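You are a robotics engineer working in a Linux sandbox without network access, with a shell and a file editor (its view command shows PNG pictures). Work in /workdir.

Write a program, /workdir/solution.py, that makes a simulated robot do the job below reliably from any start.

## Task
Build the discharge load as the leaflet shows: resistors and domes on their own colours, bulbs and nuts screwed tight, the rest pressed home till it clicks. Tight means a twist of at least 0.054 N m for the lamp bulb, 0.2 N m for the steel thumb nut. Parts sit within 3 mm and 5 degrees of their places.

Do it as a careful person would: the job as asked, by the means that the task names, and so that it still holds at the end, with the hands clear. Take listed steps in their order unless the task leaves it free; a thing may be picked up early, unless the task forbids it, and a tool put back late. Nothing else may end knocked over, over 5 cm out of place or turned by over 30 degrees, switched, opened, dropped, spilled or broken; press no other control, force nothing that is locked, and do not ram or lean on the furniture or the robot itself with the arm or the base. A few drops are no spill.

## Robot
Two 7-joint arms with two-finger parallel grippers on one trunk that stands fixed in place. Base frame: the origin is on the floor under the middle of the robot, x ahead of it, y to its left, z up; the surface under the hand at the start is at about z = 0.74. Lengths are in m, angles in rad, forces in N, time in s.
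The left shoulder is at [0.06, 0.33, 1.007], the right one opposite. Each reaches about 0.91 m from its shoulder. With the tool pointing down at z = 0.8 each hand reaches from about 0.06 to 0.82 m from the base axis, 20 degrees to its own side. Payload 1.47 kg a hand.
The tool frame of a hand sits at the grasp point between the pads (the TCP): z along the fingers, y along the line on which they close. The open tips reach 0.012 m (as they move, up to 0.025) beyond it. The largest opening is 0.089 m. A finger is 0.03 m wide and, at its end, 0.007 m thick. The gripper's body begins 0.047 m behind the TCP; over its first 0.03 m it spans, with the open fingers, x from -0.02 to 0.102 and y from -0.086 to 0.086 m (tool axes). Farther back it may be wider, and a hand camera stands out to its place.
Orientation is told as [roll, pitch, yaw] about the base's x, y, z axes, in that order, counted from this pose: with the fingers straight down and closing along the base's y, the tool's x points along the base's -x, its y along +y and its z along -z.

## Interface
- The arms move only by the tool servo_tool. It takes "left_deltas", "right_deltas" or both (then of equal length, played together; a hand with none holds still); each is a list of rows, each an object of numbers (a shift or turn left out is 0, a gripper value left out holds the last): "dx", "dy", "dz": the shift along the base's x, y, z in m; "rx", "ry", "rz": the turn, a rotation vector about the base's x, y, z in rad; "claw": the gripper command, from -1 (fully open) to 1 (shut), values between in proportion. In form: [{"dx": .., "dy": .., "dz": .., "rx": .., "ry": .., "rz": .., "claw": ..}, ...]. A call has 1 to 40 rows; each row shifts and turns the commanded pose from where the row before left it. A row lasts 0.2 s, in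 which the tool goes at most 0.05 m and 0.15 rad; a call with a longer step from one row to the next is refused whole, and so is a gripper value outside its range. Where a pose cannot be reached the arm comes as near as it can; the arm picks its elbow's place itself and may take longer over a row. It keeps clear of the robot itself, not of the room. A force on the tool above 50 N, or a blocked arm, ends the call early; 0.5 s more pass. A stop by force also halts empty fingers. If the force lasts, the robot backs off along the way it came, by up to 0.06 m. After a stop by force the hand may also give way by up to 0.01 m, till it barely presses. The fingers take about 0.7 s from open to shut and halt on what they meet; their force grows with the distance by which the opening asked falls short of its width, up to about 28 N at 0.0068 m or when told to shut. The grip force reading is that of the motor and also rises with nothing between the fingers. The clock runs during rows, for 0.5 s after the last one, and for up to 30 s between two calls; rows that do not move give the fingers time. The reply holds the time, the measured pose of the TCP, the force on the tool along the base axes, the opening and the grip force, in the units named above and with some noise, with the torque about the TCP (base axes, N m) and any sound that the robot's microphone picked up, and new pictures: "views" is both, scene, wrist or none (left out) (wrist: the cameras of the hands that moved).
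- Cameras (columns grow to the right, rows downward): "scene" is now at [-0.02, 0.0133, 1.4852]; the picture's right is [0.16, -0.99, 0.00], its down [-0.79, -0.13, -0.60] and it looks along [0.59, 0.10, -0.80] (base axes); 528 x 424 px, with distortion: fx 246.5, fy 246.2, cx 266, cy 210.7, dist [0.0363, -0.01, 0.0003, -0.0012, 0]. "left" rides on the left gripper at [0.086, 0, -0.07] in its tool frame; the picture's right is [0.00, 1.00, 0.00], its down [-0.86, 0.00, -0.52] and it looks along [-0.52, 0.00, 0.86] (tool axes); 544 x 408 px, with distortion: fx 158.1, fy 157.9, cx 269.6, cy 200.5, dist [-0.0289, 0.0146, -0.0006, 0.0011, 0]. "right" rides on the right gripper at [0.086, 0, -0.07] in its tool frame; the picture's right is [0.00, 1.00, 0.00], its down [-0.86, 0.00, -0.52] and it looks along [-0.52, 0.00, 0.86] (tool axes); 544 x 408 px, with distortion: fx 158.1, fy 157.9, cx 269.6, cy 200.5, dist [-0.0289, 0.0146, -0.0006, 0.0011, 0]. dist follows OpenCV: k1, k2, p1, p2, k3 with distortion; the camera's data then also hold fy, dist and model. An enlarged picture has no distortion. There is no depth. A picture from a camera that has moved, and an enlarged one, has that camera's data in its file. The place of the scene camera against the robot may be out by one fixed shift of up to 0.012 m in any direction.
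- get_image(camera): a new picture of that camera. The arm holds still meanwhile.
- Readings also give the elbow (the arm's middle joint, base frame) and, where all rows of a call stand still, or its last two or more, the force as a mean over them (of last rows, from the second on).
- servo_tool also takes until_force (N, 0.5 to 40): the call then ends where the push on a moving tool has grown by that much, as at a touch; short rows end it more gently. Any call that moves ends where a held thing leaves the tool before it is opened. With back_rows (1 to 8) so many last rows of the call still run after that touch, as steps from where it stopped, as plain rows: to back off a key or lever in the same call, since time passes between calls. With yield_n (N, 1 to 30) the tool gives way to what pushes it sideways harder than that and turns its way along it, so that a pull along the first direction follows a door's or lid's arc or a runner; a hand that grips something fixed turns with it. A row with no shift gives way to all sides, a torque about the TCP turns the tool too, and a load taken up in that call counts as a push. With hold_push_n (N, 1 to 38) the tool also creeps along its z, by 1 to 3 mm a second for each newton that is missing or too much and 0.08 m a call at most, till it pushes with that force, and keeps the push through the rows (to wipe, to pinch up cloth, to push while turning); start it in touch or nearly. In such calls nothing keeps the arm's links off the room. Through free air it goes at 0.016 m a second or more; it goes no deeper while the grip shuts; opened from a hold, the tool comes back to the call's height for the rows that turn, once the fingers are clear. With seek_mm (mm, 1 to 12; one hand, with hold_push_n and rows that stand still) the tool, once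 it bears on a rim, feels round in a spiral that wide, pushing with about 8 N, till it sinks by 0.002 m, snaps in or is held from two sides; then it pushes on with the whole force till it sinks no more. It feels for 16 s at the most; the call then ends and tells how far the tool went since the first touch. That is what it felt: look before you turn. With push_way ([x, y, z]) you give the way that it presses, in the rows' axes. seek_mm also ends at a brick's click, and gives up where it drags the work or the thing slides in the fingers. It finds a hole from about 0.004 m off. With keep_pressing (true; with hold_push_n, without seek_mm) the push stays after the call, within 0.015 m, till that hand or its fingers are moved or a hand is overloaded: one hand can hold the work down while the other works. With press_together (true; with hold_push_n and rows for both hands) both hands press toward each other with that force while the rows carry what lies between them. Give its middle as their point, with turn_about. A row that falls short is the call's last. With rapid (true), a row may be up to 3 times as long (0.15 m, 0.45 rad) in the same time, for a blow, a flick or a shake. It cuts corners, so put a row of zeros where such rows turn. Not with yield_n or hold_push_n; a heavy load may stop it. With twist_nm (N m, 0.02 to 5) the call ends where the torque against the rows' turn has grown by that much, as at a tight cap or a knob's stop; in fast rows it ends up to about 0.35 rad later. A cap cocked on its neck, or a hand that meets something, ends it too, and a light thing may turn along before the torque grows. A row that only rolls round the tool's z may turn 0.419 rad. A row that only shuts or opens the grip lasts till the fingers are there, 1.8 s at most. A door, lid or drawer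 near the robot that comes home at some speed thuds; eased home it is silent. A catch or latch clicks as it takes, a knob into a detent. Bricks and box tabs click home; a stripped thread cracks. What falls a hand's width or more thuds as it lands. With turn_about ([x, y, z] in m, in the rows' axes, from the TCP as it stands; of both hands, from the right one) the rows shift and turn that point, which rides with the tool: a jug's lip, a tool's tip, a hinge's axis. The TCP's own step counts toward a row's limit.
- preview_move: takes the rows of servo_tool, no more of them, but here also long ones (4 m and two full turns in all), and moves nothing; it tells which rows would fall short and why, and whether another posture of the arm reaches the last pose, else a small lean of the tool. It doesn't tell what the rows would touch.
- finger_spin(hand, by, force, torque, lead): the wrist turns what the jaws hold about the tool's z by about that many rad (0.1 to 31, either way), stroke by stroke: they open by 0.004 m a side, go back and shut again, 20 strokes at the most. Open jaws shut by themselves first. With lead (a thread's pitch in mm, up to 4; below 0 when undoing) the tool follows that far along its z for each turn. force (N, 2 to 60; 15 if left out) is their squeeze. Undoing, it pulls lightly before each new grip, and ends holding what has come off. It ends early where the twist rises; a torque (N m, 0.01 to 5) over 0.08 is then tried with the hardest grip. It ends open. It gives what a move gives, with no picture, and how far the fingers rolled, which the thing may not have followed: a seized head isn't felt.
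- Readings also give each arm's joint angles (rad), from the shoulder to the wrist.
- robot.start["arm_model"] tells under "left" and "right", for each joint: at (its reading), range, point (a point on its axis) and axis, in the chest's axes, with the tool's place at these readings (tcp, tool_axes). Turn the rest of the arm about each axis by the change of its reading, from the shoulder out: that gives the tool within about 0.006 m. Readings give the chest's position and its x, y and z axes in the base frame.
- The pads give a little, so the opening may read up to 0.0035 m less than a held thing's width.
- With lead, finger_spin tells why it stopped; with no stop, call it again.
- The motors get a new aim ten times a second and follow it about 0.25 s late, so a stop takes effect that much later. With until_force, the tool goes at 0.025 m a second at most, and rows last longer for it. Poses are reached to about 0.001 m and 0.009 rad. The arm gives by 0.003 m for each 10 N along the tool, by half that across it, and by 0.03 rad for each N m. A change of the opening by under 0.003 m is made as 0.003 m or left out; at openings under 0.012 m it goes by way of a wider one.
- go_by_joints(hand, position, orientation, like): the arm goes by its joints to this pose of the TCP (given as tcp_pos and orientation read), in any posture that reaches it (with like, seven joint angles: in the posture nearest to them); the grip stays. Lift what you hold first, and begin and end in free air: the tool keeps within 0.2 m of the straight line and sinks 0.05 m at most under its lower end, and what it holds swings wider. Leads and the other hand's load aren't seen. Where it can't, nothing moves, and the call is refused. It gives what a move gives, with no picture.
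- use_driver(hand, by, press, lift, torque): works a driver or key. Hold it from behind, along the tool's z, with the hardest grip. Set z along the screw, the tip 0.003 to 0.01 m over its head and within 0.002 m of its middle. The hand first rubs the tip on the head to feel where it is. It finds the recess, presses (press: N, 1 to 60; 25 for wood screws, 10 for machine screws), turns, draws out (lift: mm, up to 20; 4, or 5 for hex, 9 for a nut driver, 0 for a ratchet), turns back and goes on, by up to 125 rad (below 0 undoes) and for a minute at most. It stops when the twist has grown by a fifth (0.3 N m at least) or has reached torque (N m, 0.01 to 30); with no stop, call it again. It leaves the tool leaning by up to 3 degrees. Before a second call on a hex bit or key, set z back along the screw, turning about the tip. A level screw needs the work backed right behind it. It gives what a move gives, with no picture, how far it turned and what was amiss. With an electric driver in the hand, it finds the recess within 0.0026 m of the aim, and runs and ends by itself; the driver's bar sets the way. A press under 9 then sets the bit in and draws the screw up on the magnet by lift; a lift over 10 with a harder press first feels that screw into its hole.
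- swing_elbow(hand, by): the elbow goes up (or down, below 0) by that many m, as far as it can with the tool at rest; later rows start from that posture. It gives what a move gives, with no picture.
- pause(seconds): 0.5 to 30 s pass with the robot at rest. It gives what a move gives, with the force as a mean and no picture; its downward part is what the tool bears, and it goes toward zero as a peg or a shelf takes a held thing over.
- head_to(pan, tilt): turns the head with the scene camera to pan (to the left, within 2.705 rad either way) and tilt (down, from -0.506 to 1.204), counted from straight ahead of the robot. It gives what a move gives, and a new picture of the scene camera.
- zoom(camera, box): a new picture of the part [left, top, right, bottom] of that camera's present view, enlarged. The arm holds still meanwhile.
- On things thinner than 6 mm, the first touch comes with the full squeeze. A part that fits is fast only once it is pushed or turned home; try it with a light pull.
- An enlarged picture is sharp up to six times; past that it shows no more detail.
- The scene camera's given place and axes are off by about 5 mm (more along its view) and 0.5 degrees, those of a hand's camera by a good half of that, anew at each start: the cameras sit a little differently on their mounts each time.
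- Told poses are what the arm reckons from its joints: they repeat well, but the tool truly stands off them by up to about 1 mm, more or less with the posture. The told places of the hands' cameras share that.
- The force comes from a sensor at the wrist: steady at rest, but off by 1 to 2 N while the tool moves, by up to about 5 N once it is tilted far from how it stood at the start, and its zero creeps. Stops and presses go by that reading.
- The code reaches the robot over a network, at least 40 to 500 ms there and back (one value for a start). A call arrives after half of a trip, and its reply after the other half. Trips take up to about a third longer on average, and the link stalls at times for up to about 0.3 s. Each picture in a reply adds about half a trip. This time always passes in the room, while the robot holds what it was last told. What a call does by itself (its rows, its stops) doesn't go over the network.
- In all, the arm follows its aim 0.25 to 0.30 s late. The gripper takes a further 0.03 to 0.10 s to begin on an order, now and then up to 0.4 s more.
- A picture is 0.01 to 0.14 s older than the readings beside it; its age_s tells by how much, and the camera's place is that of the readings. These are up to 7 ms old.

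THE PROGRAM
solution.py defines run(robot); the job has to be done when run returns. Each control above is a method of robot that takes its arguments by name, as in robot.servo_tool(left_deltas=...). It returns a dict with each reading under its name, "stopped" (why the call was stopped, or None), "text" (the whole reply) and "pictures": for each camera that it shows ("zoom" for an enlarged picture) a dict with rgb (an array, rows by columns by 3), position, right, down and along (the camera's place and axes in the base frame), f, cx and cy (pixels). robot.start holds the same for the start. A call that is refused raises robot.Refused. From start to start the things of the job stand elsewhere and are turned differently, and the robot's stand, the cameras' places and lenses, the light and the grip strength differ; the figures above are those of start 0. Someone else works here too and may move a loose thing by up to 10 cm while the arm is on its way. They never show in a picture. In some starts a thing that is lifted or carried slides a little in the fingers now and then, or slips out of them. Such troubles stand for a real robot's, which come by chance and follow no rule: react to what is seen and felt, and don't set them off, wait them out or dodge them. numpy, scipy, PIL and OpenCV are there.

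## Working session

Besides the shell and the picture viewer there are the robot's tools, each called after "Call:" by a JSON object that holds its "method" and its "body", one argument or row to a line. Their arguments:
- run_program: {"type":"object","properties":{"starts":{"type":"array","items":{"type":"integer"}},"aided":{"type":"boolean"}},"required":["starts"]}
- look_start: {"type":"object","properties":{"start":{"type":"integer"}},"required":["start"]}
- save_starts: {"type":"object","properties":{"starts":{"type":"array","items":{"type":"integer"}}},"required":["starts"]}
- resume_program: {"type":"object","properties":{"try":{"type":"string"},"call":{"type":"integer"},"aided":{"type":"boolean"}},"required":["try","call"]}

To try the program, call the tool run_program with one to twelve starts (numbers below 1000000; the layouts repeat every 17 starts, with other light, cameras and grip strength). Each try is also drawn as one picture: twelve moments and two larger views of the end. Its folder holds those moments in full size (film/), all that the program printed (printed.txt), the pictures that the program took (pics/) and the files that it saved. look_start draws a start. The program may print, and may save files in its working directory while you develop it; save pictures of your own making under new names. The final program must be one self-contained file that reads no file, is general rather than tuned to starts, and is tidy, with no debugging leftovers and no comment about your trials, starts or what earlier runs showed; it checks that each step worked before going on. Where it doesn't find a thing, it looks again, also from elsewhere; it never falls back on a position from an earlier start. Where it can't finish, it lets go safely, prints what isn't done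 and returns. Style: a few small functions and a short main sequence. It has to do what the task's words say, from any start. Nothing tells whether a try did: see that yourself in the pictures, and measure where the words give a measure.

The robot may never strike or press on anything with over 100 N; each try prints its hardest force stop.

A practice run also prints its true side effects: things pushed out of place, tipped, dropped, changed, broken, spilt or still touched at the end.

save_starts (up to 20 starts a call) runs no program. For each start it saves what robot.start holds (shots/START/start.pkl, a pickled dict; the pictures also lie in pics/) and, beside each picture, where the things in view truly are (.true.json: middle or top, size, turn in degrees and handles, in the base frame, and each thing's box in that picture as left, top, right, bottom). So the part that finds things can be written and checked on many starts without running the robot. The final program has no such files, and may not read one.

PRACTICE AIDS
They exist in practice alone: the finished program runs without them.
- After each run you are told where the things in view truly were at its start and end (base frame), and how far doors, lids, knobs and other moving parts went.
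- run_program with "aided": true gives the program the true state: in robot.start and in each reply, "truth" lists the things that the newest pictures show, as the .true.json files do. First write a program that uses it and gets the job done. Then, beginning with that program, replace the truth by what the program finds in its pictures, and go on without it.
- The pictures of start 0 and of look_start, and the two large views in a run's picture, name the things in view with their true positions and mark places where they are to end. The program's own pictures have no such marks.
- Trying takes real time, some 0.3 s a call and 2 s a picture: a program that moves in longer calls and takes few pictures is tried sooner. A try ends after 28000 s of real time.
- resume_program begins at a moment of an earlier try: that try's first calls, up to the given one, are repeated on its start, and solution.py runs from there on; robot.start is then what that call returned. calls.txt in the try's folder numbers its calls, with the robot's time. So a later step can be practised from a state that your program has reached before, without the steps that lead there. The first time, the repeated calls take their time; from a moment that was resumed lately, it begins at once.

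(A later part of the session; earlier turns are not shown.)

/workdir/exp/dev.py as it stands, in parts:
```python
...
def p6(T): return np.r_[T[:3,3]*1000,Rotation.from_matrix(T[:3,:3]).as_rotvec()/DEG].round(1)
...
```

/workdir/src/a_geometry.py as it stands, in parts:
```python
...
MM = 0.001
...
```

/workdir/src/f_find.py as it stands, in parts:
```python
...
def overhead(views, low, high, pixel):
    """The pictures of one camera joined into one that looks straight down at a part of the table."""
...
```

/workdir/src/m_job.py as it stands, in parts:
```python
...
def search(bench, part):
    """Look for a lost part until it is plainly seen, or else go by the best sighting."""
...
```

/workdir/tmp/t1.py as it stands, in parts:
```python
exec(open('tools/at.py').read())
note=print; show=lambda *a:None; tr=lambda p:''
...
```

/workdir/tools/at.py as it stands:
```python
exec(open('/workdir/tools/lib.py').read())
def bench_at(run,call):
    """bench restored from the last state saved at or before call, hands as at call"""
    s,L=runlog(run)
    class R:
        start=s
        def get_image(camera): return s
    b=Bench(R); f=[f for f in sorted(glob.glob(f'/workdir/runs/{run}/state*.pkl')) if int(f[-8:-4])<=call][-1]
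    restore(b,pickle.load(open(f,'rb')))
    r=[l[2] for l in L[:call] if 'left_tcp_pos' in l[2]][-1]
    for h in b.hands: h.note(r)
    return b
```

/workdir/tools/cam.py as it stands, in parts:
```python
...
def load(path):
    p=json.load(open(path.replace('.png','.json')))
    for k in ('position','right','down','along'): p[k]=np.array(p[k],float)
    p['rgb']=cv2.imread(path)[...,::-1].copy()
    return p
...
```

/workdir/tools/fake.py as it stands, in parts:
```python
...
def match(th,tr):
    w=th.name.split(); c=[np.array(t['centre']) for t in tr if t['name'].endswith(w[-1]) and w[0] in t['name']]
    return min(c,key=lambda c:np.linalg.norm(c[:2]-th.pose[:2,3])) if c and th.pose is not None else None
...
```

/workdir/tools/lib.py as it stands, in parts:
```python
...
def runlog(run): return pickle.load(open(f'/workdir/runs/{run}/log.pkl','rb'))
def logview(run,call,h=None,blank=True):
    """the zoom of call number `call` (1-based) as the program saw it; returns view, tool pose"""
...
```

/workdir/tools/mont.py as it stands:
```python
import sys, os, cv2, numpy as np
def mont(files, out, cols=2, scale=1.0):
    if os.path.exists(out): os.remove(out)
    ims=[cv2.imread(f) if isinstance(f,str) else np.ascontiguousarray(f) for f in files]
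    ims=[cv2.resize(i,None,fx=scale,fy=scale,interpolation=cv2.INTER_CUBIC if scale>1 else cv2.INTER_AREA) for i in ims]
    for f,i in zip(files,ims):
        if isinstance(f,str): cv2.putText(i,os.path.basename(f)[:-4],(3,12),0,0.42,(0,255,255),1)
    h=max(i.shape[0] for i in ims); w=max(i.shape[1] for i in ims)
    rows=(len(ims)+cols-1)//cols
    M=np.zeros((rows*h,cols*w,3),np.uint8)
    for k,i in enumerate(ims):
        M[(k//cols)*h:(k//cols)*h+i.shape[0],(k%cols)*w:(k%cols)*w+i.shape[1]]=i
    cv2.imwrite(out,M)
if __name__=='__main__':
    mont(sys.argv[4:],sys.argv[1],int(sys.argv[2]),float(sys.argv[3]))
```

Call:
{"method": "run_program", "body": {
  "starts": [53,55],
  "aided": true
}}

```text
start 53: the program ran to its end; ended at 2329 s after 1342 calls; force stops 0; side effects: none; picture: runs/020_start53/film.png
truly, at the start (base frame, m): fan bridge middle [0.687, 0.252, 0.761], turned -87.0 degrees; green power resistor middle [0.396, 0.148, 0.753], turned -168.0 degrees; brown power resistor middle [0.421, 0.065, 0.749], turned -156.0 degrees; blue power resistor middle [0.465, 0.419, 0.749], turned -6.0 degrees; cooling fan middle [0.477, 0.339, 0.752], turned 1.0 degrees; fan guard middle [0.614, 0.406, 0.748], turned 46.0 degrees; cartridge fuse middle [0.436, -0.216, 0.747], turned 148.0 degrees; lamp bulb middle [0.373, -0.349, 0.751], turned -156.0 degrees; red lamp dome middle [0.719, -0.466, 0.758], turned -96.0 degrees; link plug middle [0.628, -0.405, 0.754], turned 119.0 degrees; steel thumb nut middle [0.726, -0.328, 0.746], turned 105.0 degrees; cartridge fuse middle [0.662, -0.352, 0.747], turned -53.0 degrees; lamp bulb middle [0.9, -0.31, 0.751], turned -98.0 degrees; green lamp dome middle [0.808, -0.444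, 0.758], turned -58.0 degrees; link plug middle [0.623, -0.266, 0.75], turned -77.0 degrees; steel thumb nut middle [0.737, -0.375, 0.746], turned -169.0 degrees
truly, at the end (base frame, m): fan bridge middle [0.687, 0.252, 0.761], turned -87.0 degrees; green power resistor middle [0.637, 0.021, 0.779], turned 90.0 degrees; brown power resistor middle [0.603, 0.022, 0.779], turned 90.0 degrees; blue power resistor middle [0.569, 0.021, 0.779], turned -90.0 degrees; cooling fan middle [0.477, 0.339, 0.752], turned 1.0 degrees; fan guard middle [0.614, 0.406, 0.748], turned 46.0 degrees; cartridge fuse middle [0.616, -0.188, 0.769], turned -3.0 degrees; lamp bulb middle [0.671, -0.192, 0.773], turned 94.0 degrees; red lamp dome middle [0.719, -0.466, 0.758], turned -96.0 degrees; link plug middle [0.591, -0.213, 0.783], turned 90.0 degrees; steel thumb nut middle [0.726, -0.328, 0.746], turned 105.0 degrees; cartridge fuse middle [0.584, -0.125, 0.78], turned -90.0 degrees; lamp bulb middle [0.647, -0.105, 0.794], turned 67.0 degrees; green lamp dome middle [0.808, -0.444, 0.758], turned -58.0 degrees; link plug middle [0.553, -0.213, 0.783], turned 90.0 degrees; steel thumb nut middle [0.737, -0.375, 0.746], turned -169.0 degrees
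bulb: it does not look like that part; fuse: it does not look like that part

start 55: the program ran to its end; ended at 3707 s after 1828 calls; force stops 0; side effects: none; picture: runs/020_start55/film.png
truly, at the start (base frame, m): fan bridge middle [0.706, 0.301, 0.761], turned -89.0 degrees; green power resistor middle [0.478, 0.109, 0.749], turned 53.0 degrees; brown power resistor middle [0.425, 0.238, 0.749], turned 81.0 degrees; blue power resistor middle [0.52, 0.274, 0.757], turned 34.0 degrees; cooling fan middle [0.487, 0.424, 0.752], turned -101.0 degrees; fan guard middle [0.597, 0.474, 0.748], turned 70.0 degrees; cartridge fuse middle [0.437, -0.081, 0.747], turned -14.0 degrees; lamp bulb middle [0.763, -0.402, 0.751], turned -101.0 degrees; red lamp dome middle [0.757, -0.288, 0.758], turned -118.0 degrees; link plug middle [0.365, -0.317, 0.746], turned -100.0 degrees; steel thumb nut middle [0.792, -0.2, 0.746], turned 150.0 degrees; cartridge fuse middle [0.485, -0.383, 0.747], turned 83.0 degrees; lamp bulb middle [0.66, -0.165, 0.751], turned 171.0 degrees; green lamp dome middle [0.701, -0.382, 0.758], turned -172.0 degrees; link plug middle [0.729, 0.0, 0.746], turned 145.0 degrees; steel thumb nut middle [0.663, -0.447, 0.746], turned 154.0 degrees
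truly, at the end (base frame, m): fan bridge middle [0.341, -0.19, 0.745], turned -72.0 degrees; green power resistor middle [0.424, 0.149, 0.749], turned 54.0 degrees; brown power resistor middle [0.425, 0.238, 0.749], turned 81.0 degrees; blue power resistor middle [0.543, 0.27, 0.757], turned 31.0 degrees; cooling fan middle [0.431, 0.01, 0.752], turned -62.0 degrees; fan guard middle [0.586, 0.097, 0.775], turned 45.0 degrees; cartridge fuse middle [0.437, -0.081, 0.747], turned -14.0 degrees; lamp bulb middle [0.763, -0.402, 0.751], turned -101.0 degrees; red lamp dome middle [0.647, -0.005, 0.797], turned -45.0 degrees; link plug middle [0.591, -0.113, 0.783], turned -90.0 degrees; steel thumb nut middle [0.603, 0.05, 0.818], turned -145.0 degrees; cartridge fuse middle [0.485, -0.383, 0.747], turned 83.0 degrees; lamp bulb middle [0.66, -0.165, 0.751], turned 171.0 degrees; green lamp dome middle [0.647, -0.061, 0.797], turned -138.0 degrees; link plug middle [0.553, -0.113, 0.783], turned 90.0 degrees; steel thumb nut middle [0.47, 0.1, 0.753], turned 43.0 degrees
fuse cover: it is not in its seat
fan bridge: dropped on purpose
thumb nut: it does not look like that part
fan: the fingers did not get down to it
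fan guard: it is nowhere to be seen
```

```bash
cd /workdir; cat > tools/b.py <<'E'
"""brief: one line per attempt"""
import sys,re,glob
f=glob.glob(f'/workdir/runs/{sys.argv[1]}*/notes.txt')[0]; lo=int(sys.argv[2]) if len(sys.argv)>2 else 0; hi=int(sys.argv[3]) if len(sys.argv)>3 else 1e9
out=''
for l in open(f):
    m=re.match(r'\[(\d+)\] (.*)',l)
    if not m: out+='\n'+l[:150].rstrip(); continue
    c,t=int(m[1]),re.sub(' +',' ',m[2]).replace('[ ','[')
    if not lo<=c<=hi: continue
    if t.startswith('====='): out+=f'\n{c} {t[6:]}:'
    elif t.startswith('plan'):
        m=re.search(r'(seat|aside|push|look) (\S+) (\w) w(\d+)\S* tilt (\S+)',t); out+=f' {m[1]}{m[2]}{m[3]}' if m else ' NONE'
    elif t.startswith('refined'):
        v=[float(x) for x in re.findall(r'\[(.*?)\]',t)[1].split()]; d=re.search(r'd=\[(.*?)\]',t)
        out+=f' R{max(v[0],v[2]):.2f}'+(f'/d{sum(float(x)**2 for x in d[1].split())**.5:.0f}' if d else '')
    elif t.startswith('TROUBLE'): out+=' !'+t[8:40]
    elif t.startswith('search'): out+=f' S{float(t.split()[-1]):.2f}'
    elif t.startswith('inspect'): v=re.findall(r'\[(.*?)\] (\S+)',t)[0]; out+=f' I{v[0].split()[2]}/{float(v[1]):.2f}'
    elif t.startswith('touch'): out+=' t'+re.findall(r'\[(.*?)\]',t)[0].split()[2]
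    elif t.startswith('seek'): out+=' sk'
    elif t.startswith('top press'): out+=' TP'
    elif t.startswith('spin'): out+=' sp'
    elif t.startswith('heard'): out+=' *'+t.split(' ',2)[2][:12]
    elif t.startswith('NO WAY'): out+=' nw'
    elif t.startswith('REFUSED'): out+=' rf'
    elif t.startswith('SHORT'): out+=' short'
    elif t.startswith('stopped') and 'twist' not in t and 'sank' not in t and 'click' not in t: out+=' ['+t.split(':')[-1][:40]+']'
    elif t.startswith('real') or t.startswith('STEP'): out+='\n'+t[:80]
print(out)
E
python tools/b.py 020_start53
```

```text
61 green resistor 0: seat1.2l R0.63/d1 seat0.7l !dropped on purpose
80 brown resistor 1: seat1.1l R0.63/d1 seat0.9l !dropped on purpose
97 blue resistor 2: seat1.4l R0.63/d0 seat1.1l !dropped on purpose
116 green resistor 0: S0.28 S0.29 S0.20 S0.41 seat6.7r !it is no longer where it was
163 brown resistor 1: seat13.2l R0.72/d0 seat2.5l R0.69/d0 t6.4 *snap I0.3/0.71
202 blue resistor 2: seat2.3l look1.2l R0.64/d1 seat3.3l t6.5 *snap I-1./0.72
231 green resistor 0: S0.28 S0.27 S0.31 S0.34 look2.5l R0.64/d1 seat2.4l R0.52/d1 t6.8 *snap I-1.4/0.66
325 bulb 3: aside18.3r R0.08/d100 !it does not look like that part
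338 bulb 4: seat3.7r R0.74/d1 seat4.0r !dropped on purpose
360 fuse 5: seat3.2r R0.52/d1 seat3.2r !dropped on purpose
379 fuse 6: seat7.2l R0.15/d146 !it does not look like that part
391 bulb 3: aside19.1r aside3.5r R0.61/d1 aside3.5r [ the held thing left the tool; the comma] !it slipped from the fingers
410 bulb 4: look1.9l R0.12/d135 !it does not look like that part
422 fuse 5: S0.54 seat4.6r R0.61/d1 seat4.6r t5.6 I3.3/0.74 *snap TP I-0.3/0.75
470 fuse 6: seat13.8l R0.16/d146 !it does not look like that part
482 bulb 3: aside3.7r R0.66/d1 aside3.0r R0.59/d1
510 bulb 4: look2.0l nw R0.17/d130 !it does not look like that part
522 fuse 6: S0.25 S0.45 aside6.1r R0.14/d161 !it does not look like that part
556 bulb 3: seat4.6r R0.65/d3 seat4.9r rf !dropped on purpose
577 bulb 4: S0.83 aside15.9l R0.20/d139 !it does not look like that part
622 fuse 6: aside6.9r R0.18/d102 !it does not look like that part
634 bulb 3: push5.5r R0.63/d1 push5.5r
647 bulb 4: aside15.2l R0.14/d152 !it does not look like that part
659 fuse 6: S0.25 S0.15 S0.69 look4.6l R0.14/d123 !it does not look like that part
702 bulb 3: seat7.6l R0.77/d1 seat7.6l t8.1 I7.8/0.74 sp sp sp I-0.6/0.90
745 bulb 4: S0.29 S0.30 S0.69 aside24.9l R0.15/d119 !it does not look like that part
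803 fuse 6: look3.5l R0.18/d124 !it does not look like that part
814 bulb 4: look3.8r R0.13/d119 !it does not look like that part
826 fuse 6: S0.25 S0.10 S0.70 seat9.6l R0.15/d132 !it does not look like that part
869 bulb 4: S0.17 S0.44 aside5.4l R0.15/d126 !it does not look like that part
918 fuse 6: seat11.4l R0.15/d132 !it does not look like that part
STEP FAILED bulb: it does not look like that part; fuse: it does not look like t
927 relay 7: seat3.1r R0.72/d139 seat3.0r !dropped on purpose
949 link plug 8: aside7.6r R0.73/d1 aside8.1r R0.41/d1 aside8.2r
972 link plug 9: aside4.5r R0.65/d2 seat4.8r R0.57/d2 !dropped on purpose
995 relay 7: S0.54 look0.8r seat11.5r R0.43/d40 aside0.9r R0.40/d38 aside1.1r R0.44/d39
1045 link plug 8: seat4.2r R0.81/d2 seat4.3r !dropped on purpose
1065 link plug 9: S0.70 seat3.0r R0.63/d2 aside1.9r R0.56/d2
1100 relay 7: seat3.6r R0.61/d117 seat3.9r R0.47/d116 t11. sk I5.8/0.30 !it is not in its seat
1144 link plug 8: look1.1r seat5.3r R0.65/d2 push7.2r R0.51/d2
1164 link plug 9: seat5.0r R0.75/d1 seat4.8r t10.8 I4.4/0.87 *snap TP I0.2/0.89
1206 relay 7: S0.41 seat1.6r R0.45/d40 seat0.7r R0.50/d40 t11.5 sk *snap I1.8/0.47 TP I1.2/0.73
1256 link plug 8: seat7.2r seat1.6r R0.61/d5 seat2.1r [ the held thing left the tool; the comma] !it slipped from the fingers
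1272 link plug 8: S0.70 aside15.2r look1.5r R0.63/d1 aside8.7r R0.48/d2
1305 link plug 8: seat5.1r R0.67/d2 seat5.8r t13.3 sk *snap I-0.3/0.92
real time 2453.1686 in calls 1788.4851
```

```bash
cd /workdir && python tools/b.py 020_start55 | cut -c1-220
```

```text
60 red dome 10: seat2.8r R0.86/d1 seat2.8r rf *thud !dropped on purpose
79 green dome 11: seat2.7r R0.13/d82 !it does not look like that part
90 fuse cover 12: seat1.6r R0.76/d75 seat1.6r !dropped on purpose
108 red dome 10: S0.86 seat3.1l R0.74/d1 aside2.3l
138 green dome 11: seat3.1r R0.76/d1 seat2.7r !dropped on purpose
160 fuse cover 12: seat1.0r R0.59/d99 seat0.9r t19.8 I16./0.61 TP I14.5/0.19 !it is not in its seat
198 red dome 10: seat3.2l R0.79 seat3.2l R0.77 t8.1 *snap I0.6/0.81
240 green dome 11: S0.61 seat1.4r aside3.2r R0.59 aside3.7r R0.53
278 fuse cover 12: seat3.1r seat4.3r R0.51/d86 seat1.5r t19.9 I15.3/0.69 TP I13.4/0.27 !it is not in its seat
317 green dome 11: seat3.2r R0.75/d3 seat3.1r rf t0.5 *snap I0.6/0.82
354 fuse cover 12: seat0.6r seat1.3r R0.53/d76 aside5.3r
371 fuse cover 12: aside4.8r R0.58/d148 aside5.1r
388 fuse cover 12: aside4.5l R0.71/d148 aside4.9l R0.67/d148
411 fuse cover 12: aside5.7r R0.62/d148 aside5.1r R0.60/d149
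438 fuse cover 12: aside4.8l R0.63/d148 push5.5l
STEP FAILED fuse cover: it is not in its seat
453 fan bridge 13: seat0.4l R0.46/d1 seat0.4l !dropped on purpose
473 fan bridge 13: S0.48 seat0.6l R0.53/d0 aside5.5l
502 fan bridge 13: aside5.0l R0.36/d1 aside5.6l
519 fan bridge 13: aside5.7l R0.39/d1 aside5.5l
536 fan bridge 13: aside5.1l R0.38 aside5.0l
553 fan bridge 13: aside5.7l R0.35 aside5.0l
570 fan bridge 13: aside5.8l R0.36 aside5.7l
587 fan bridge 13: aside4.9l R0.38/d1 aside5.7l
STEP FAILED fan bridge: dropped on purpose
604 thumb nut 14: seat1.6r R0.64/d1 seat1.5r R0.62/d1 *thud !dropped on purpose
628 thumb nut 15: seat2.4r R0.62/d1 seat2.5r *thud !dropped on purpose
648 thumb nut 14: S0.39 seat10.7l R0.71/d1 seat3.6l R0.61/d1 !the fingers did not get down to 
673 thumb nut 15: S0.24 S0.36 seat4.5r seat5.5r R0.18/d77 !it does not look like that part
700 thumb nut 14: seat3.8l R0.57/d1 seat1.3l R0.57/d1 !the fingers did not get down to 
720 thumb nut 15: seat5.6r look1.6r R0.30/d101 seat1.8r !the fingers did not get hold of 
738 thumb nut 14: seat2.8l R0.60/d1 seat2.6l R0.58/d1 !the fingers did not get down to 
756 thumb nut 15: seat1.3l NONE !it is out of reach
764 thumb nut 14: seat2.9l R0.57/d1 seat3.5l R0.53/d1 !the fingers did not get down to 
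781 thumb nut 15: look2.4r !it is no longer where it was
788 thumb nut 14: push7.0l R0.47/d1 push8.3l
804 thumb nut 15: S0.39 push10.9r !it is no longer where it was
826 thumb nut 14: seat2.1l R0.65/d1 seat1.6l R0.62/d1 t6.2 I6./0.61 sp sp sp sp sp I0.3/0.46
872 thumb nut 15: S0.37 push11.7r seat6.7r R0.17/d89 !it does not look like that part
899 thumb nut 15: seat5.9r aside14.1r R0.16/d104 !it does not look like that part
STEP FAILED thumb nut: it does not look like that part
908 fan 16: seat0.4l R0.83/d1 seat0.4l !dropped on purpose
930 fan 16: S0.38 look0.4l seat1.9l R0.71/d1 seat0.7l R0.71/d1 t-3.8 I3.6/0.15 !it is not in its seat
978 fan 16: seat0.4l aside5.4l R0.59/d1 seat1.2l t-3.7 I3./0.11 !it is not in its seat
1008 fan 16: seat1.3l look0.9l R0.67 seat1.1l R0.55 t-3.1 I4.5/0.13 !it is not in its seat
1045 fan 16: seat0.6l look0.4l R0.66 seat0.8l R0.66 !the fingers did not get down to 
1063 fan 16: seat1.1l R0.65/d1 seat0.6l !the fingers did not get down to 
1075 fan 16: push7.4l R0.67 push7.4l
1090 fan 16: seat0.3l R0.73/d1 aside4.3l
STEP FAILED fan: the fingers did not get down to it
1110 fan guard 17: seat1.2l R0.69/d0 seat1.2l !dropped on purpose
1129 fan guard 17: S0.52 seat2.5r !it is no longer where it was
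1174 fan guard 17: !it is nowhere to be seen
1231 fan guard 17: !it is nowhere to be seen
1288 fan guard 17: !it is nowhere to be seen
1345 fan guard 17: !it is nowhere to be seen
1402 fan guard 17: !it is nowhere to be seen
1459 fan guard 17: !it is nowhere to be seen
STEP FAILED fan guard: it is nowhere to be seen
1516 relay 7: seat3.6r R0.66/d51 seat3.8r !dropped on purpose
1537 link plug 8: seat4.3l nw nw R0.81/d1 seat4.6l short short short !dropped on purpose
1558 link plug 9: aside1.8r R0.74/d1 aside1.8r
1583 relay 7: S0.37 seat6.9r nw nw seat5.9r R0.46/d82 seat5.1r t8.9 sk I6.6/0.28 !it is not in its seat
1630 link plug 8: aside6.0r R0.59/d1 aside8.0r R0.56/d2
1655 link plug 9: seat4.7l R0.66/d1 seat4.6l !dropped on purpose
1680 relay 7: seat0.8r R0.51/d59 seat0.9r t10.5 sk I5.3/0.64 *snap TP I-0.2/0.79
1723 link plug 8: seat4.7r R0.70/d1 seat7.1r t13.9 sk *snap I1.4/0.86 TP I-0.4/0.96
1767 link plug 9: seat4.5r R0.70/d1 seat4.7r R0.73/d1 rf t13.4 sk I4.5/0.87 *snap TP I-0.1/0.90
real time 3693.3184 in calls 2829.6963
```

```bash
cd /workdir && awk -F'[][]' '$2>=1115 && $2<=1144 || $2>=1235 && $2<=1256' runs/020_start53/notes.txt | grep -v "plan\|at grasp" | sed 's/  */ /g' | cut -c1-190; awk -F'[][]' '$2>=1610 && $2<=1630 || $2>=1695 && $2<=1723' runs/020_start55/notes.txt | grep -v "plan\|at grasp"| sed 's/  */ /g' | cut -c1-190; python tools/mont.py tmp/a.png 3 1 $(ls runs/020_start53/v11[34]*.jpg | tail -3) $(ls runs/020_start55/v16[123]*.jpg | tail -3)
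```

```text
[1119] refined relay [432.2 -81.8 753.3 -2.7 -90.6 -2.2] [0.45 0.51 0.47 0.53 0.76] TRUE k plug d=[-72.2 90.8 -7.3] tilt 90 yaw -91.0 own 91
[1122] width 0.028 0.028
[1129] inhand [ 1.2 -0.1 0.6 -0. -0.8 -0.1] 0.4558 0.4558 TRUE p bulb d=[ 21. 26. -58.2] tilt 92 yaw 94.0 own 1
[1129] board [ 0.3 -1.7 0.3 0. -0. -0.1] 0.6982
[1132] inhand [-0.8 0. 2.5 0.1 -2.8 -0. ] 0.6547 0.4555 TRUE p bulb d=[ 22.6 27.8 -25.1] tilt 92 yaw 94.0 own 2
[1132] board [ 0.3 -1.2 -0. -0. -0. -0.1] 0.7014
[1134] touch [-0.8 -0.4 11. -0.1 0.3 -0.1] [-0.3 -0.5 -0.2] [0.06 0.04 0.05] 0.028 |
[1135] stopped: servo_tool stopped in row 3 (right hand): it sank and bears again, or is held from two sides; the commanded pose is now the measured one
[1135] seek [-1.8 -0.1 6.3 0.7 -2. -0.2] [-0.1 -0.3 0.3] [ 0.02 -0.07 0.01] 0.028 | first touch=[-0.0017, -0.0004, -0.0039]
[1136] press [-2.1 -0.2 3.7 0.9 -3.7 -0.2] [ 0.9 -0.2 -0.9] [ 0.06 -0.11 0.04] 0.028 |
[1144] board [-0.1 -0.6 -0.1 0.1 -0.1 -0. ] 0.6223
[1144] inspect [ 0. 0. 5.8 -0. -0.4 -0.4] 0.2991 TRUE p bulb d=[ 22.4 26.9 -16. ] tilt 92 yaw 94.0 own 0
[1144] TROUBLE it is not in its seat
[1144] ===== link plug 8
[1236] inhand [ 1.2 0.2 0.8 -0.1 -0.2 0. ] 0.6152 0.6152 TRUE p bulb d=[ 21.7 26. -56.9] tilt 92 yaw 94.0 own 1
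[1236] board [-0.3 -0.4 -0.2 0.1 -0.1 -0.1] 0.7015
[1239] inhand [ 1. 0.1 0.4 -0.1 -0.3 0. ] 0.5312 0.5312 TRUE p bulb d=[ 22.3 27.2 -27.1] tilt 92 yaw 94.0 own 0
[1239] board [-0.3 -0.6 -0.2 0.1 -0.1 -0. ] 0.653
[1241] touch [-0.7 -0.2 11.5 -0. -0.1 -0.3] [ 0.4 -0.2 -0.6] [ 0.13 0. -0.04] 0.028 |
[1242] stopped: servo_tool stopped in row 3 (right hand): it sank and bears again, or is held from two sides; the commanded pose is now the measured one
[1242] seek [-1.5 0.3 6.8 -0.2 -2.8 -0.2] [ 0.5 -0.4 0.8] [ 0.07 0.01 -0.06] 0.028 | first touch=[-0.0023, 0.0002, -0.0029]
[1243] heard: servo_tool snap
[1243] press [-1.3 0.5 2.7 -0.1 -2.6 -0.3] [-1.4 -0.6 1.6] [ 0.13 0.12 -0.08] 0.028 | heard=snap
[1249] board [-0. -0.4 0.1 0. -0.1 -0. ] 0.6744
[1249] inspect [-0.1 0. 1.8 -0.2 -0.8 -0.1] 0.4714 TRUE p bulb d=[ 22.4 26.7 -12.3] tilt 92 yaw 94.0 own 1
[1251] above [ 0.8 0.1 3.5 -0. -0.1 0.2] [-0.2 -0.7 3.2] [ 0.05 -0.05 -0.02] 0.0128 |
[1252] top press [ 1. -0.6 2.3 0.1 -0.5 0.1] [-1. -0.8 3.7] [ 0.02 0.09 -0.03] 0.0128 |
[1256] board [-0.2 -0.7 0.1 0. -0.1 -0. ] 0.6799
[1256] inspect [ 0.1 -0.1 1.2 -0. -0.1 -0.3] 0.7295 TRUE p bulb d=[ 22.5 27.1 -11.7] tilt 92 yaw 94.0 own 0
[1256] ===== link plug 8
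[1614] inhand [ 0.4 -0.1 0.6 0.1 -0. -0.3] 0.5398 0.5398 TRUE p dome d=[ -1.1 57.5 -68.9] tilt 0 yaw -138.0 own 0
[1614] board [-0.1 0.5 0. -0. -0. 0.1] 0.8288
[1617] inhand [ 0.5 -0.1 0.6 0.1 -0. -0.3] 0.6045 0.6045 TRUE p dome d=[ 1.1 57.5 -4.7] tilt 0 yaw -138.0 own 0
[1617] board [-0.1 0.3 0.1 -0. 0. 0.1] 0.7352
[1619] touch [-0.4 -1. 8.9 0.2 -0. -0.1] [0.9 1.2 0. ] [ 0. 0.12 -0.22] 0.0279 |
[1620] stopped: servo_tool stopped in row 3 (right hand): it sank and bears again, or is held from two sides; the commanded pose is now the measured one
[1620] seek [-1.9 -1.2 3.8 0.4 -1.9 0.3] [-2. -0.1 1.7] [-0.02 0.17 -0.17] 0.0279 | first touch=[-0.002, -0.0005, -0.0044]
[1621] press [-2.7 -1.1 3.7 0.8 -3.9 0.3] [-1.1 -0.3 1.1] [-0.07 0.29 -0.18] 0.0279 |
[1630] board [ 0.5 0.4 0. 0. -0.1 -0. ] 0.7643
[1630] inspect [ 0. 0. 6.6 -0.1 -0.3 -0.2] 0.2753 TRUE p dome d=[ 0.2 56.9 6.9] tilt 0 yaw -138.0 own 0
[1630] TROUBLE it is not in its seat
[1630] ===== link plug 8
[1695] width 0.0279 0.028
[1701] inhand [ 0. 0. -0.4 -0.7 -0.2 0.3] 0.6016 0.6016 TRUE p dome d=[ 1. 57.5 -34.6] tilt 0 yaw -138.0 own 1
[1701] board [ 0.5 0.1 -0.1 0. -0.1 0. ] 0.6175
[1704] inhand [-0. -0. -0.6 -0.7 -0.2 0.3] 0.594 0.594 TRUE p dome d=[-0.2 57.4 -3.9] tilt 0 yaw -138.0 own 0
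[1704] board [ 0.6 0.3 0. -0. -0.1 -0. ] 0.5496
[1706] touch [ 0.4 -0.5 10.5 0.1 0.2 0.3] [0.6 0.4 0.5] [-0.05 0.05 -0.03] 0.0279 |
[1707] stopped: servo_tool stopped in row 3 (right hand): it sank and bears again, or is held from two sides; the commanded pose is now the measured one
[1707] seek [-0.5 -0.9 6.2 0.8 -1.6 -0.1] [1.3 0.7 0.8] [-0.04 -0.07 0.11] 0.0279 | first touch=[-0.0014, -0.0007, -0.0038]
[1708] press [-0.4 -1. 4.9 0.9 -1.6 -0.1] [-2. -0.1 1.8] [-0.05 0.05 0.05] 0.0279 |
[1716] board [ 0.4 0.3 0.1 0.1 -0.1 -0. ] 0.7907
[1716] inspect [-0.2 -0. 5.3 0.4 -1.5 -0.2] 0.6398 TRUE p dome d=[ 0.4 57.1 8.2] tilt 0 yaw -138.0 own 2
[1718] above [ 0.8 0.1 5.2 0.1 -0.1 0.2] [0.6 0.7 1. ] [-0.05 0.05 -0.01] 0.0123 |
[1719] heard: servo_tool snap
[1719] top press [ 0.7 0.8 0.3 0.1 -0.6 0.3] [-0.8 0.6 2.8] [-0.01 0.1 -0.01] 0.0085 | heard=snap
[1723] board [ 0.5 0.5 -0. 0.1 -0.1 -0. ] 0.7881
[1723] inspect [-0. -0. -0.2 0.4 -0.4 0.1] 0.7891 TRUE p dome d=[ 0.2 56.8 13.8] tilt 0 yaw -138.0 own 1
[1723] ===== link plug 8
```

View /workdir/tmp/a.png

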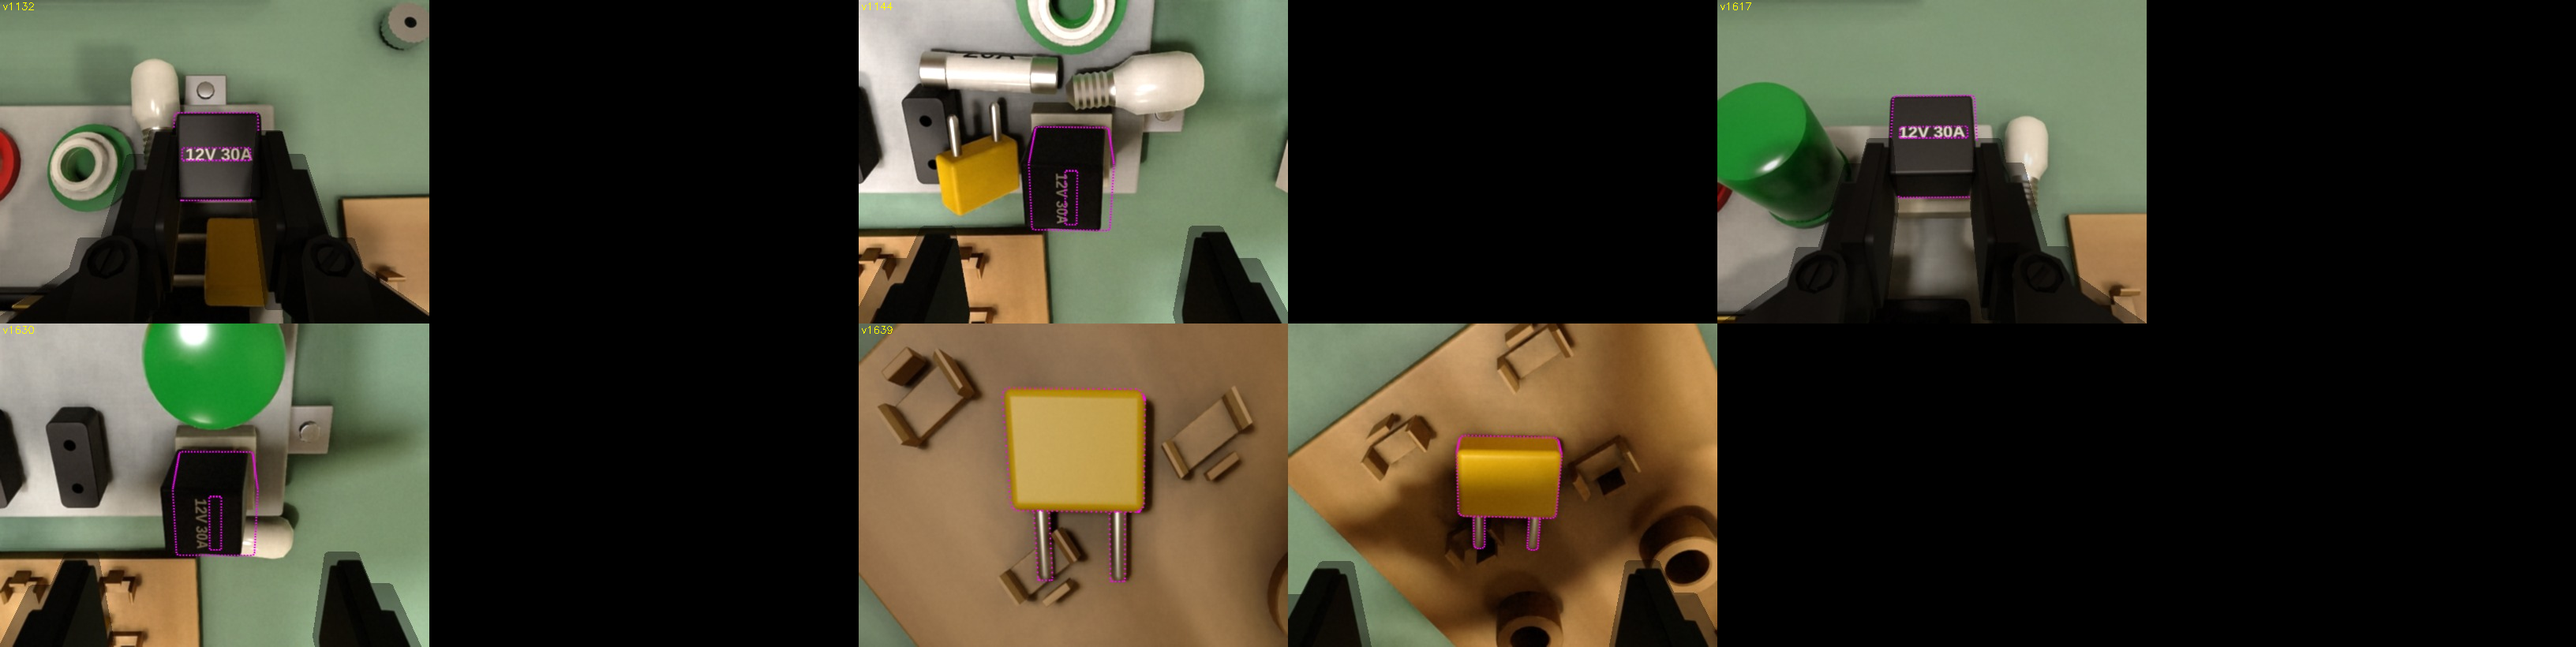

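```bash
cd /workdir && cat > tmp/t2.py <<'E'
exec(open('tools/at.py').read())
def overviews(run):
    L=runlog(run)[1]; return [i+1 for i,l in enumerate(L) if l[0]=='head_to']
def ov(run,c): return [logview(run,c+k)[0] for k in range(1,8)]
if __name__=='__main__':
  ims=[]
  for run,c in (('020_start53',880),('020_start55',1240)):
    o=overviews(run); print(o); c=max(x for x in o if x<c); b=bench_at(run,c)
    A,B=(overhead(ov(run,x),*b.mat,MM) for x in (o[1],c))
    d=np.linalg.norm(np.log(A.rgb+20)-np.log(B.rgb+20),axis=2)
    ims+=[np.uint8(np.clip(B.rgb,0,255))[...,::-1],np.uint8(np.clip(d*800,0,255))[...,None].repeat(3,2)]
  mont(ims,'tmp/a.png',2,0.8)
E
python tmp/t2.py; python tools/mont.py tmp/b.png 3 0.5 runs/020_start53/v{0338,0391,0422,0556,0622,0702,0803,0918}.jpg runs/020_start55/v{0090,0700,073*,0899}.jpg; grep -h refined runs/020*/notes.txt | sed 's/  */ /g' | awk -F'[][]' '{split($6,a," "); if (a[3]<0.47) print $2,$3,$6}' | tr '\n' ';'
```

```text
[6, 54, 119, 234, 425, 525, 582, 662, 748, 829, 872, 1000, 1069, 1209, 1275]
[5, 53, 111, 243, 476, 651, 676, 807, 875, 933, 1132, 1177, 1234, 1291, 1348, 1405, 1462, 1586]
338  refined bulb  0.06 0.14 0.08 0.2 0.66;391  refined fuse  0.12 0.26 0.15 0.31 0.67;422  refined bulb  0.07 0.18 0.12 0.26 0.83;482  refined fuse  0.12 0.27 0.16 0.31 0.67;522  refined bulb  0.12 0.27 0.17 0.31 0.83;556  refined fuse  0.05 0.11 0.14 0.32 0.45;622  refined bulb  0.09 0.23 0.2 0.43 0.83;634  refined fuse  0.03 0.08 0.18 0.37 0.45;659  refined bulb  0.07 0.17 0.14 0.29 0.83;702  refined fuse  0.12 0.24 0.14 0.28 0.69;803  refined bulb  0.05 0.15 0.15 0.38 0.69;814  refined fuse  0.15 0.29 0.18 0.37 0.69;826  refined bulb  0.04 0.12 0.13 0.31 0.69;869  refined fuse  0.14 0.29 0.15 0.31 0.7 ;918  refined bulb  0.04 0.11 0.15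 0.36 0.44;927  refined fuse  0.13 0.29 0.15 0.32 0.7 ;962  refined link plug  0.3 0.42 0.41 0.53 0.78;1028  refined relay  0.09 0.16 0.43 0.54 0.45;1032  refined relay  0.09 0.16 0.4 0.51 0.45;1035  refined relay  0.07 0.15 0.44 0.54 0.45;1226  refined relay  0.15 0.28 0.45 0.59 0.29;90  refined green dome  0.08 0.15 0.13 0.25 0.88;464  refined fan bridge  0.09 0.16 0.46 0.55 0.53;511  refined fan bridge  0.36 0.56 0.36 0.56 0.56;528  refined fan bridge  0.38 0.6 0.39 0.6 0.39;545  refined fan bridge  0.38 0.59 0.38 0.59 0.52;562  refined fan bridge  0.34 0.55 0.35 0.55 0.54;579  refined fan bridge  0.36 0.57 0.36 0.57 0.52;596  refined fan bridge  0.38 0.65 0.38 0.65 0.33;700  refined thumb nut  0.08 0.19 0.18 0.39 0.23;733  refined thumb nut  0.02 0.05 0.3 0.53 0.4 ;899  refined thumb nut  0.09 0.18 0.17 0.37 0.2 ;908  refined thumb nut  0.03 0.09 0.16 0.3 0.36;1603  refined relay  0.19 0.32 0.46 0.59 0.37;
```

View /workdir/tmp/a.png

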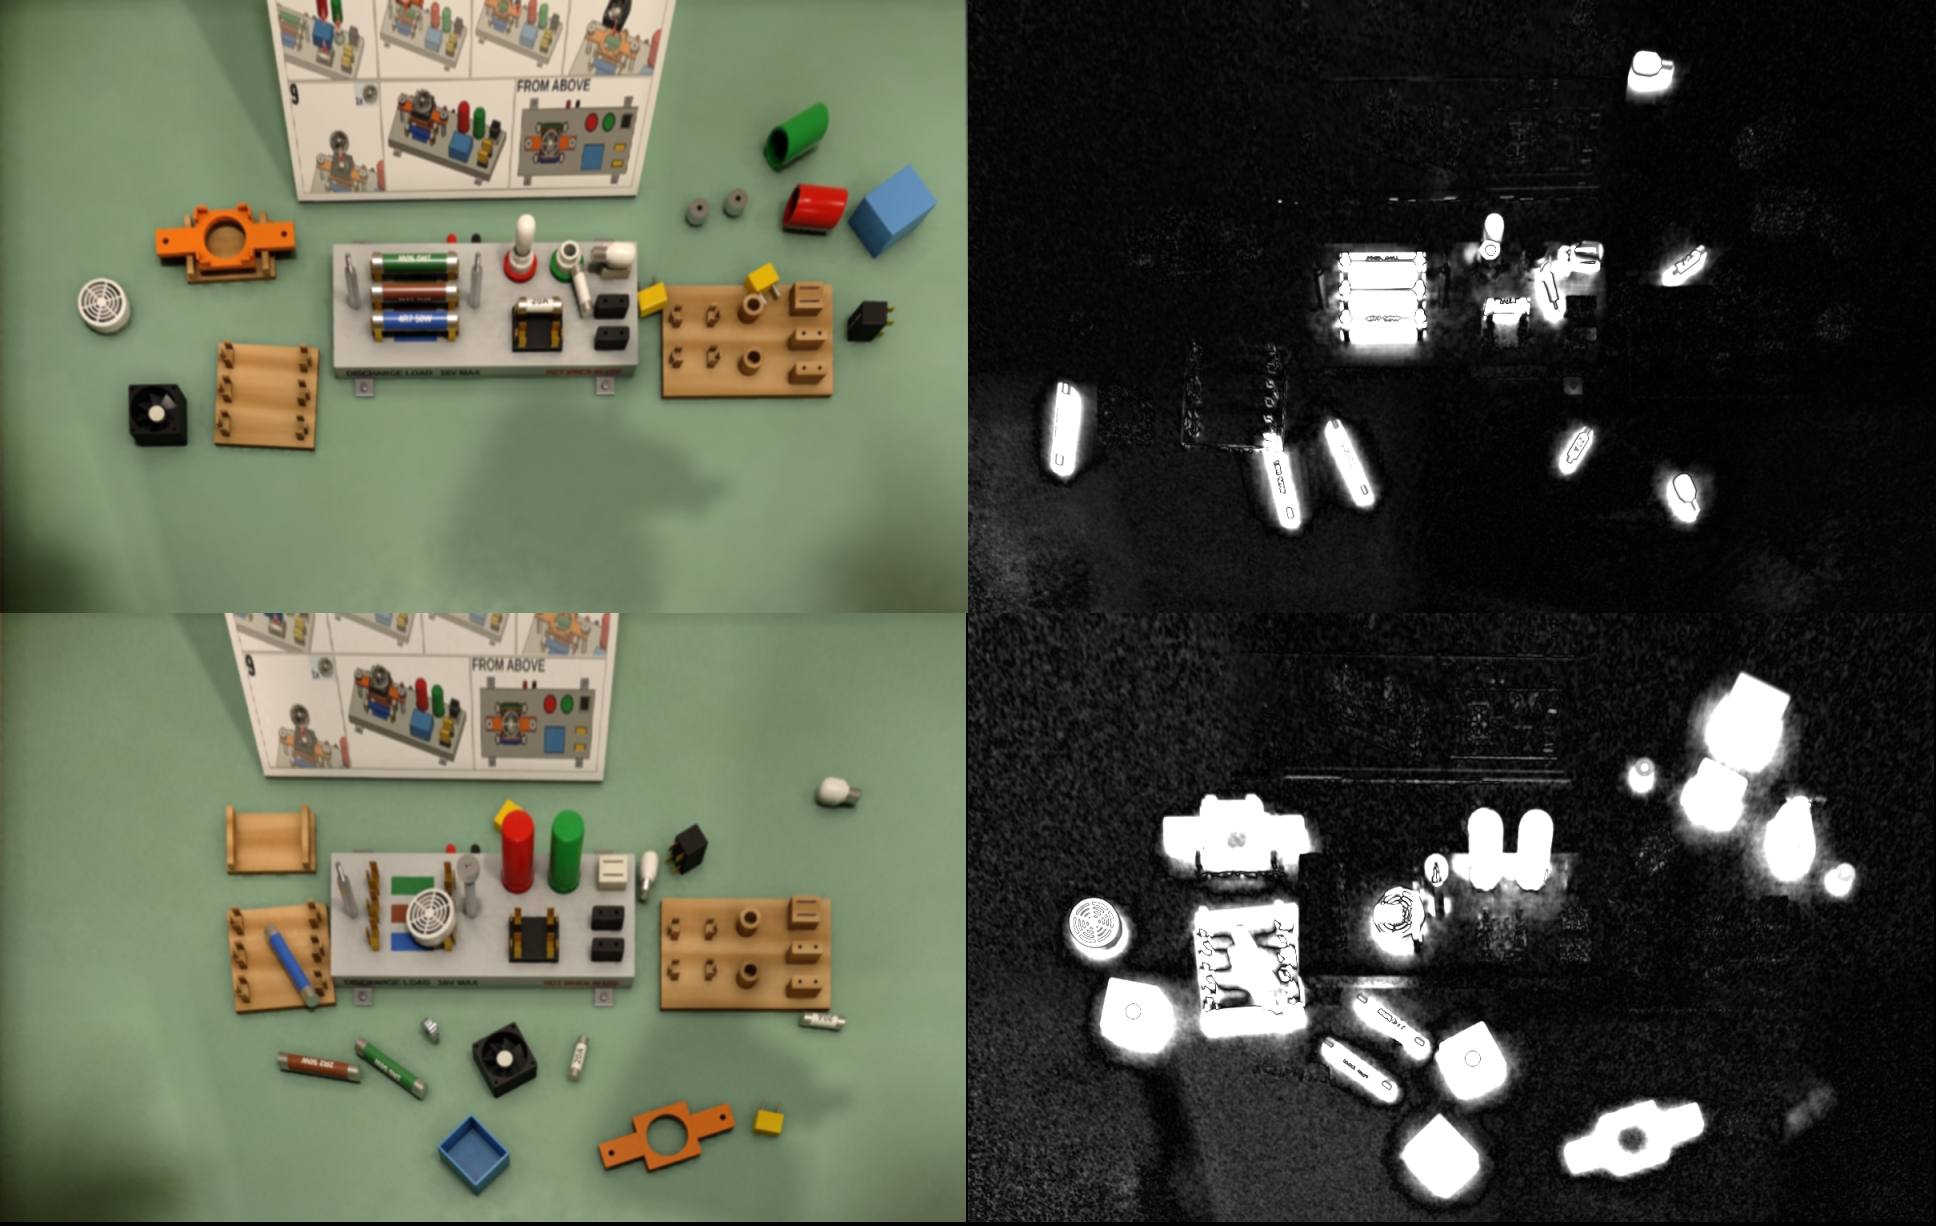

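View /workdir/tmp/b.png

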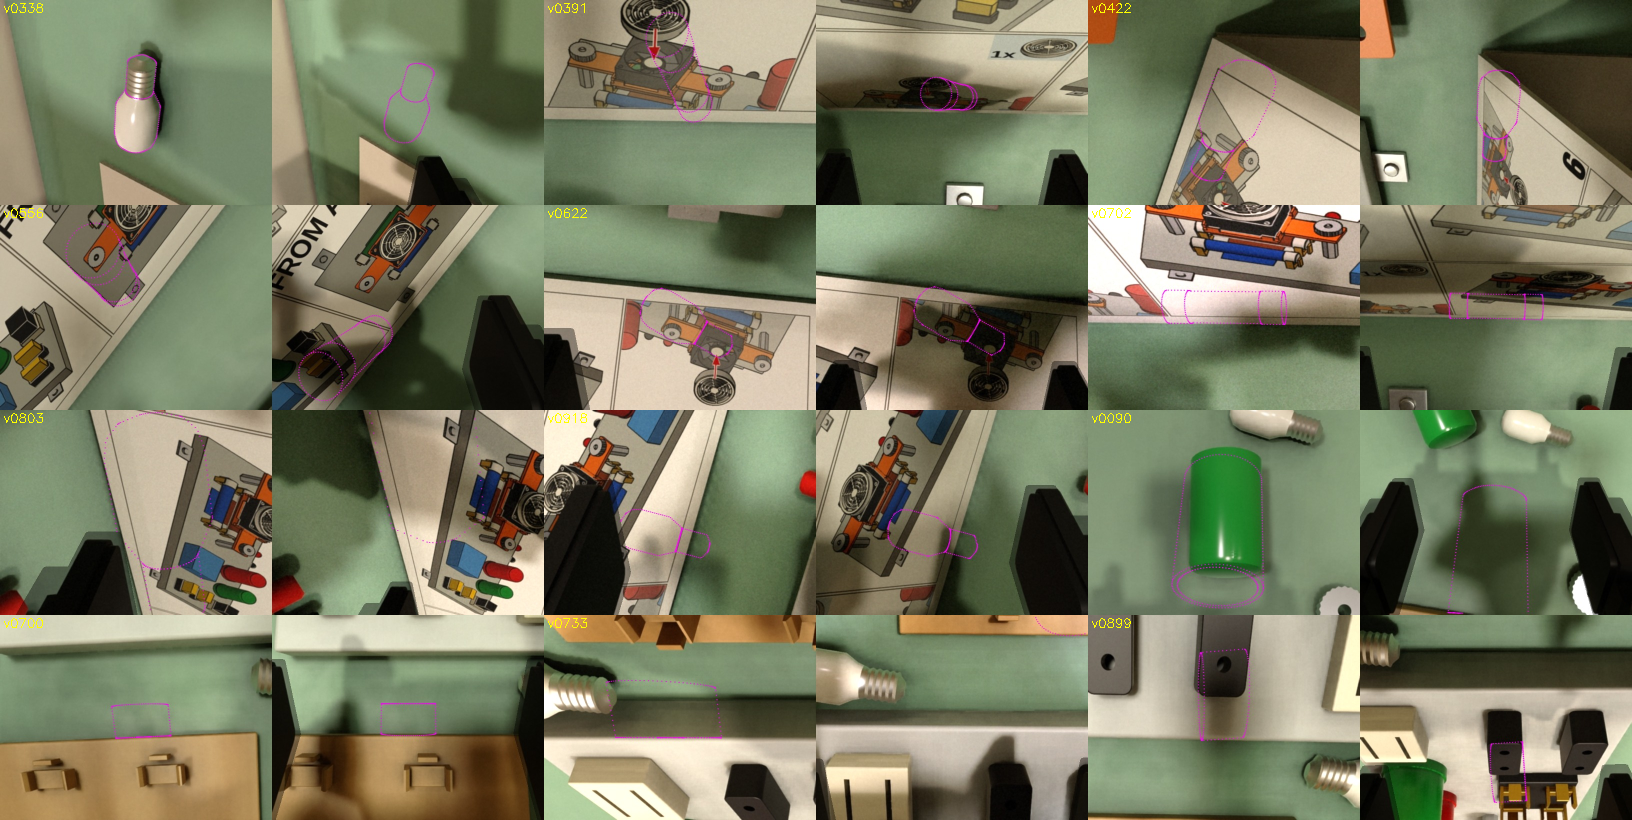

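```bash
cd /workdir && cat > tmp/t3.py <<'E'
__name__='x'; exec(open('tmp/t2.py').read())
run='020_start55'
ims=[np.uint8(np.clip(overhead(ov(run,x),np.array([.28,-.2]),np.array([.8,.5]),MM).rgb,0,255))[...,::-1] for x in (53,243,476,651,807,933)]
mont(ims,'tmp/a.png',3,0.8)
for f in sorted(glob.glob(f'runs/{run}/state*.pkl')):
    p=pickle.load(open(f,'rb'))['things'][3]['pose']
    if 440<int(f[-8:-4])<700: print(f[-8:-4],p6(p)[[0,1,5]],end='; ')
E
python tmp/t3.py; awk -F'[][]' '$2>=473 && $2<=502' runs/020_start55/notes.txt | sed 's/  */ /g' | cut -c1-190
```

```text
0453 [540. 289.   6.]; 0473 [540. 289.   6.]; 0502 [540. 289.   6.]; 0519 [540. 289.   6.]; 0536 [540. 289.   6.]; 0553 [540. 289.   6.]; 0570 [540. 289.   6.]; 0587 [540. 289.   6.]; 0604 [540. 289.   6.]; 0628 [540. 289.   6.]; 0648 [540. 289.   6.]; 0673 [539.61 290.15   7.02]; [473] TROUBLE dropped on purpose
[473] ===== fan bridge 13
[483] search [417.9 116.9 761.5 -1.5 -0.3 107.5] 0.48079222
[483] plan fan bridge seat 0.6 l w68+3.0 tilt 1/0 skew 0.01 hold [ 0. -0. 4.]
[493] refined fan bridge [420.2 115.9 752.7 101.1 137.8 -0.3] [0.09 0.14 0.53 0.7 0.48] TRUE bridge d=[-0.2 0.1 0.3] tilt 170 yaw 18.0 own 171
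[493] plan fan bridge aside 5.5 l w68+3.0 tilt -12/-12 skew 0.13 hold [ 1. 0. 16.]
[495] at grasp [ 0.3 0. -0.2 -0.1 0.2 0.2] [ 0.468 0.239 -0.003 2.396 0.396 0.574 0.41 ] [0.3624 0.2646 0.0971 2.3857 0.3562 0.5573 0.4357]
[496] width 0.068 0.068
[496] aside [(25, [340.0, -190.0]), (25, [410.0, -180.0]), (25, [430.0, -50.0]), (25, [360.0, -50.0]), (25, [340.0, -190.0]), (25, [350.0, 390.0]), (25, [410.0, -180.0]), (25, [360.0, -50.0]
[502] ===== fan bridge 13
[502] plan fan bridge aside 5.0 l w68+3.0 tilt 0/0 skew -0.00 hold [ 0. 0. 16.]
```

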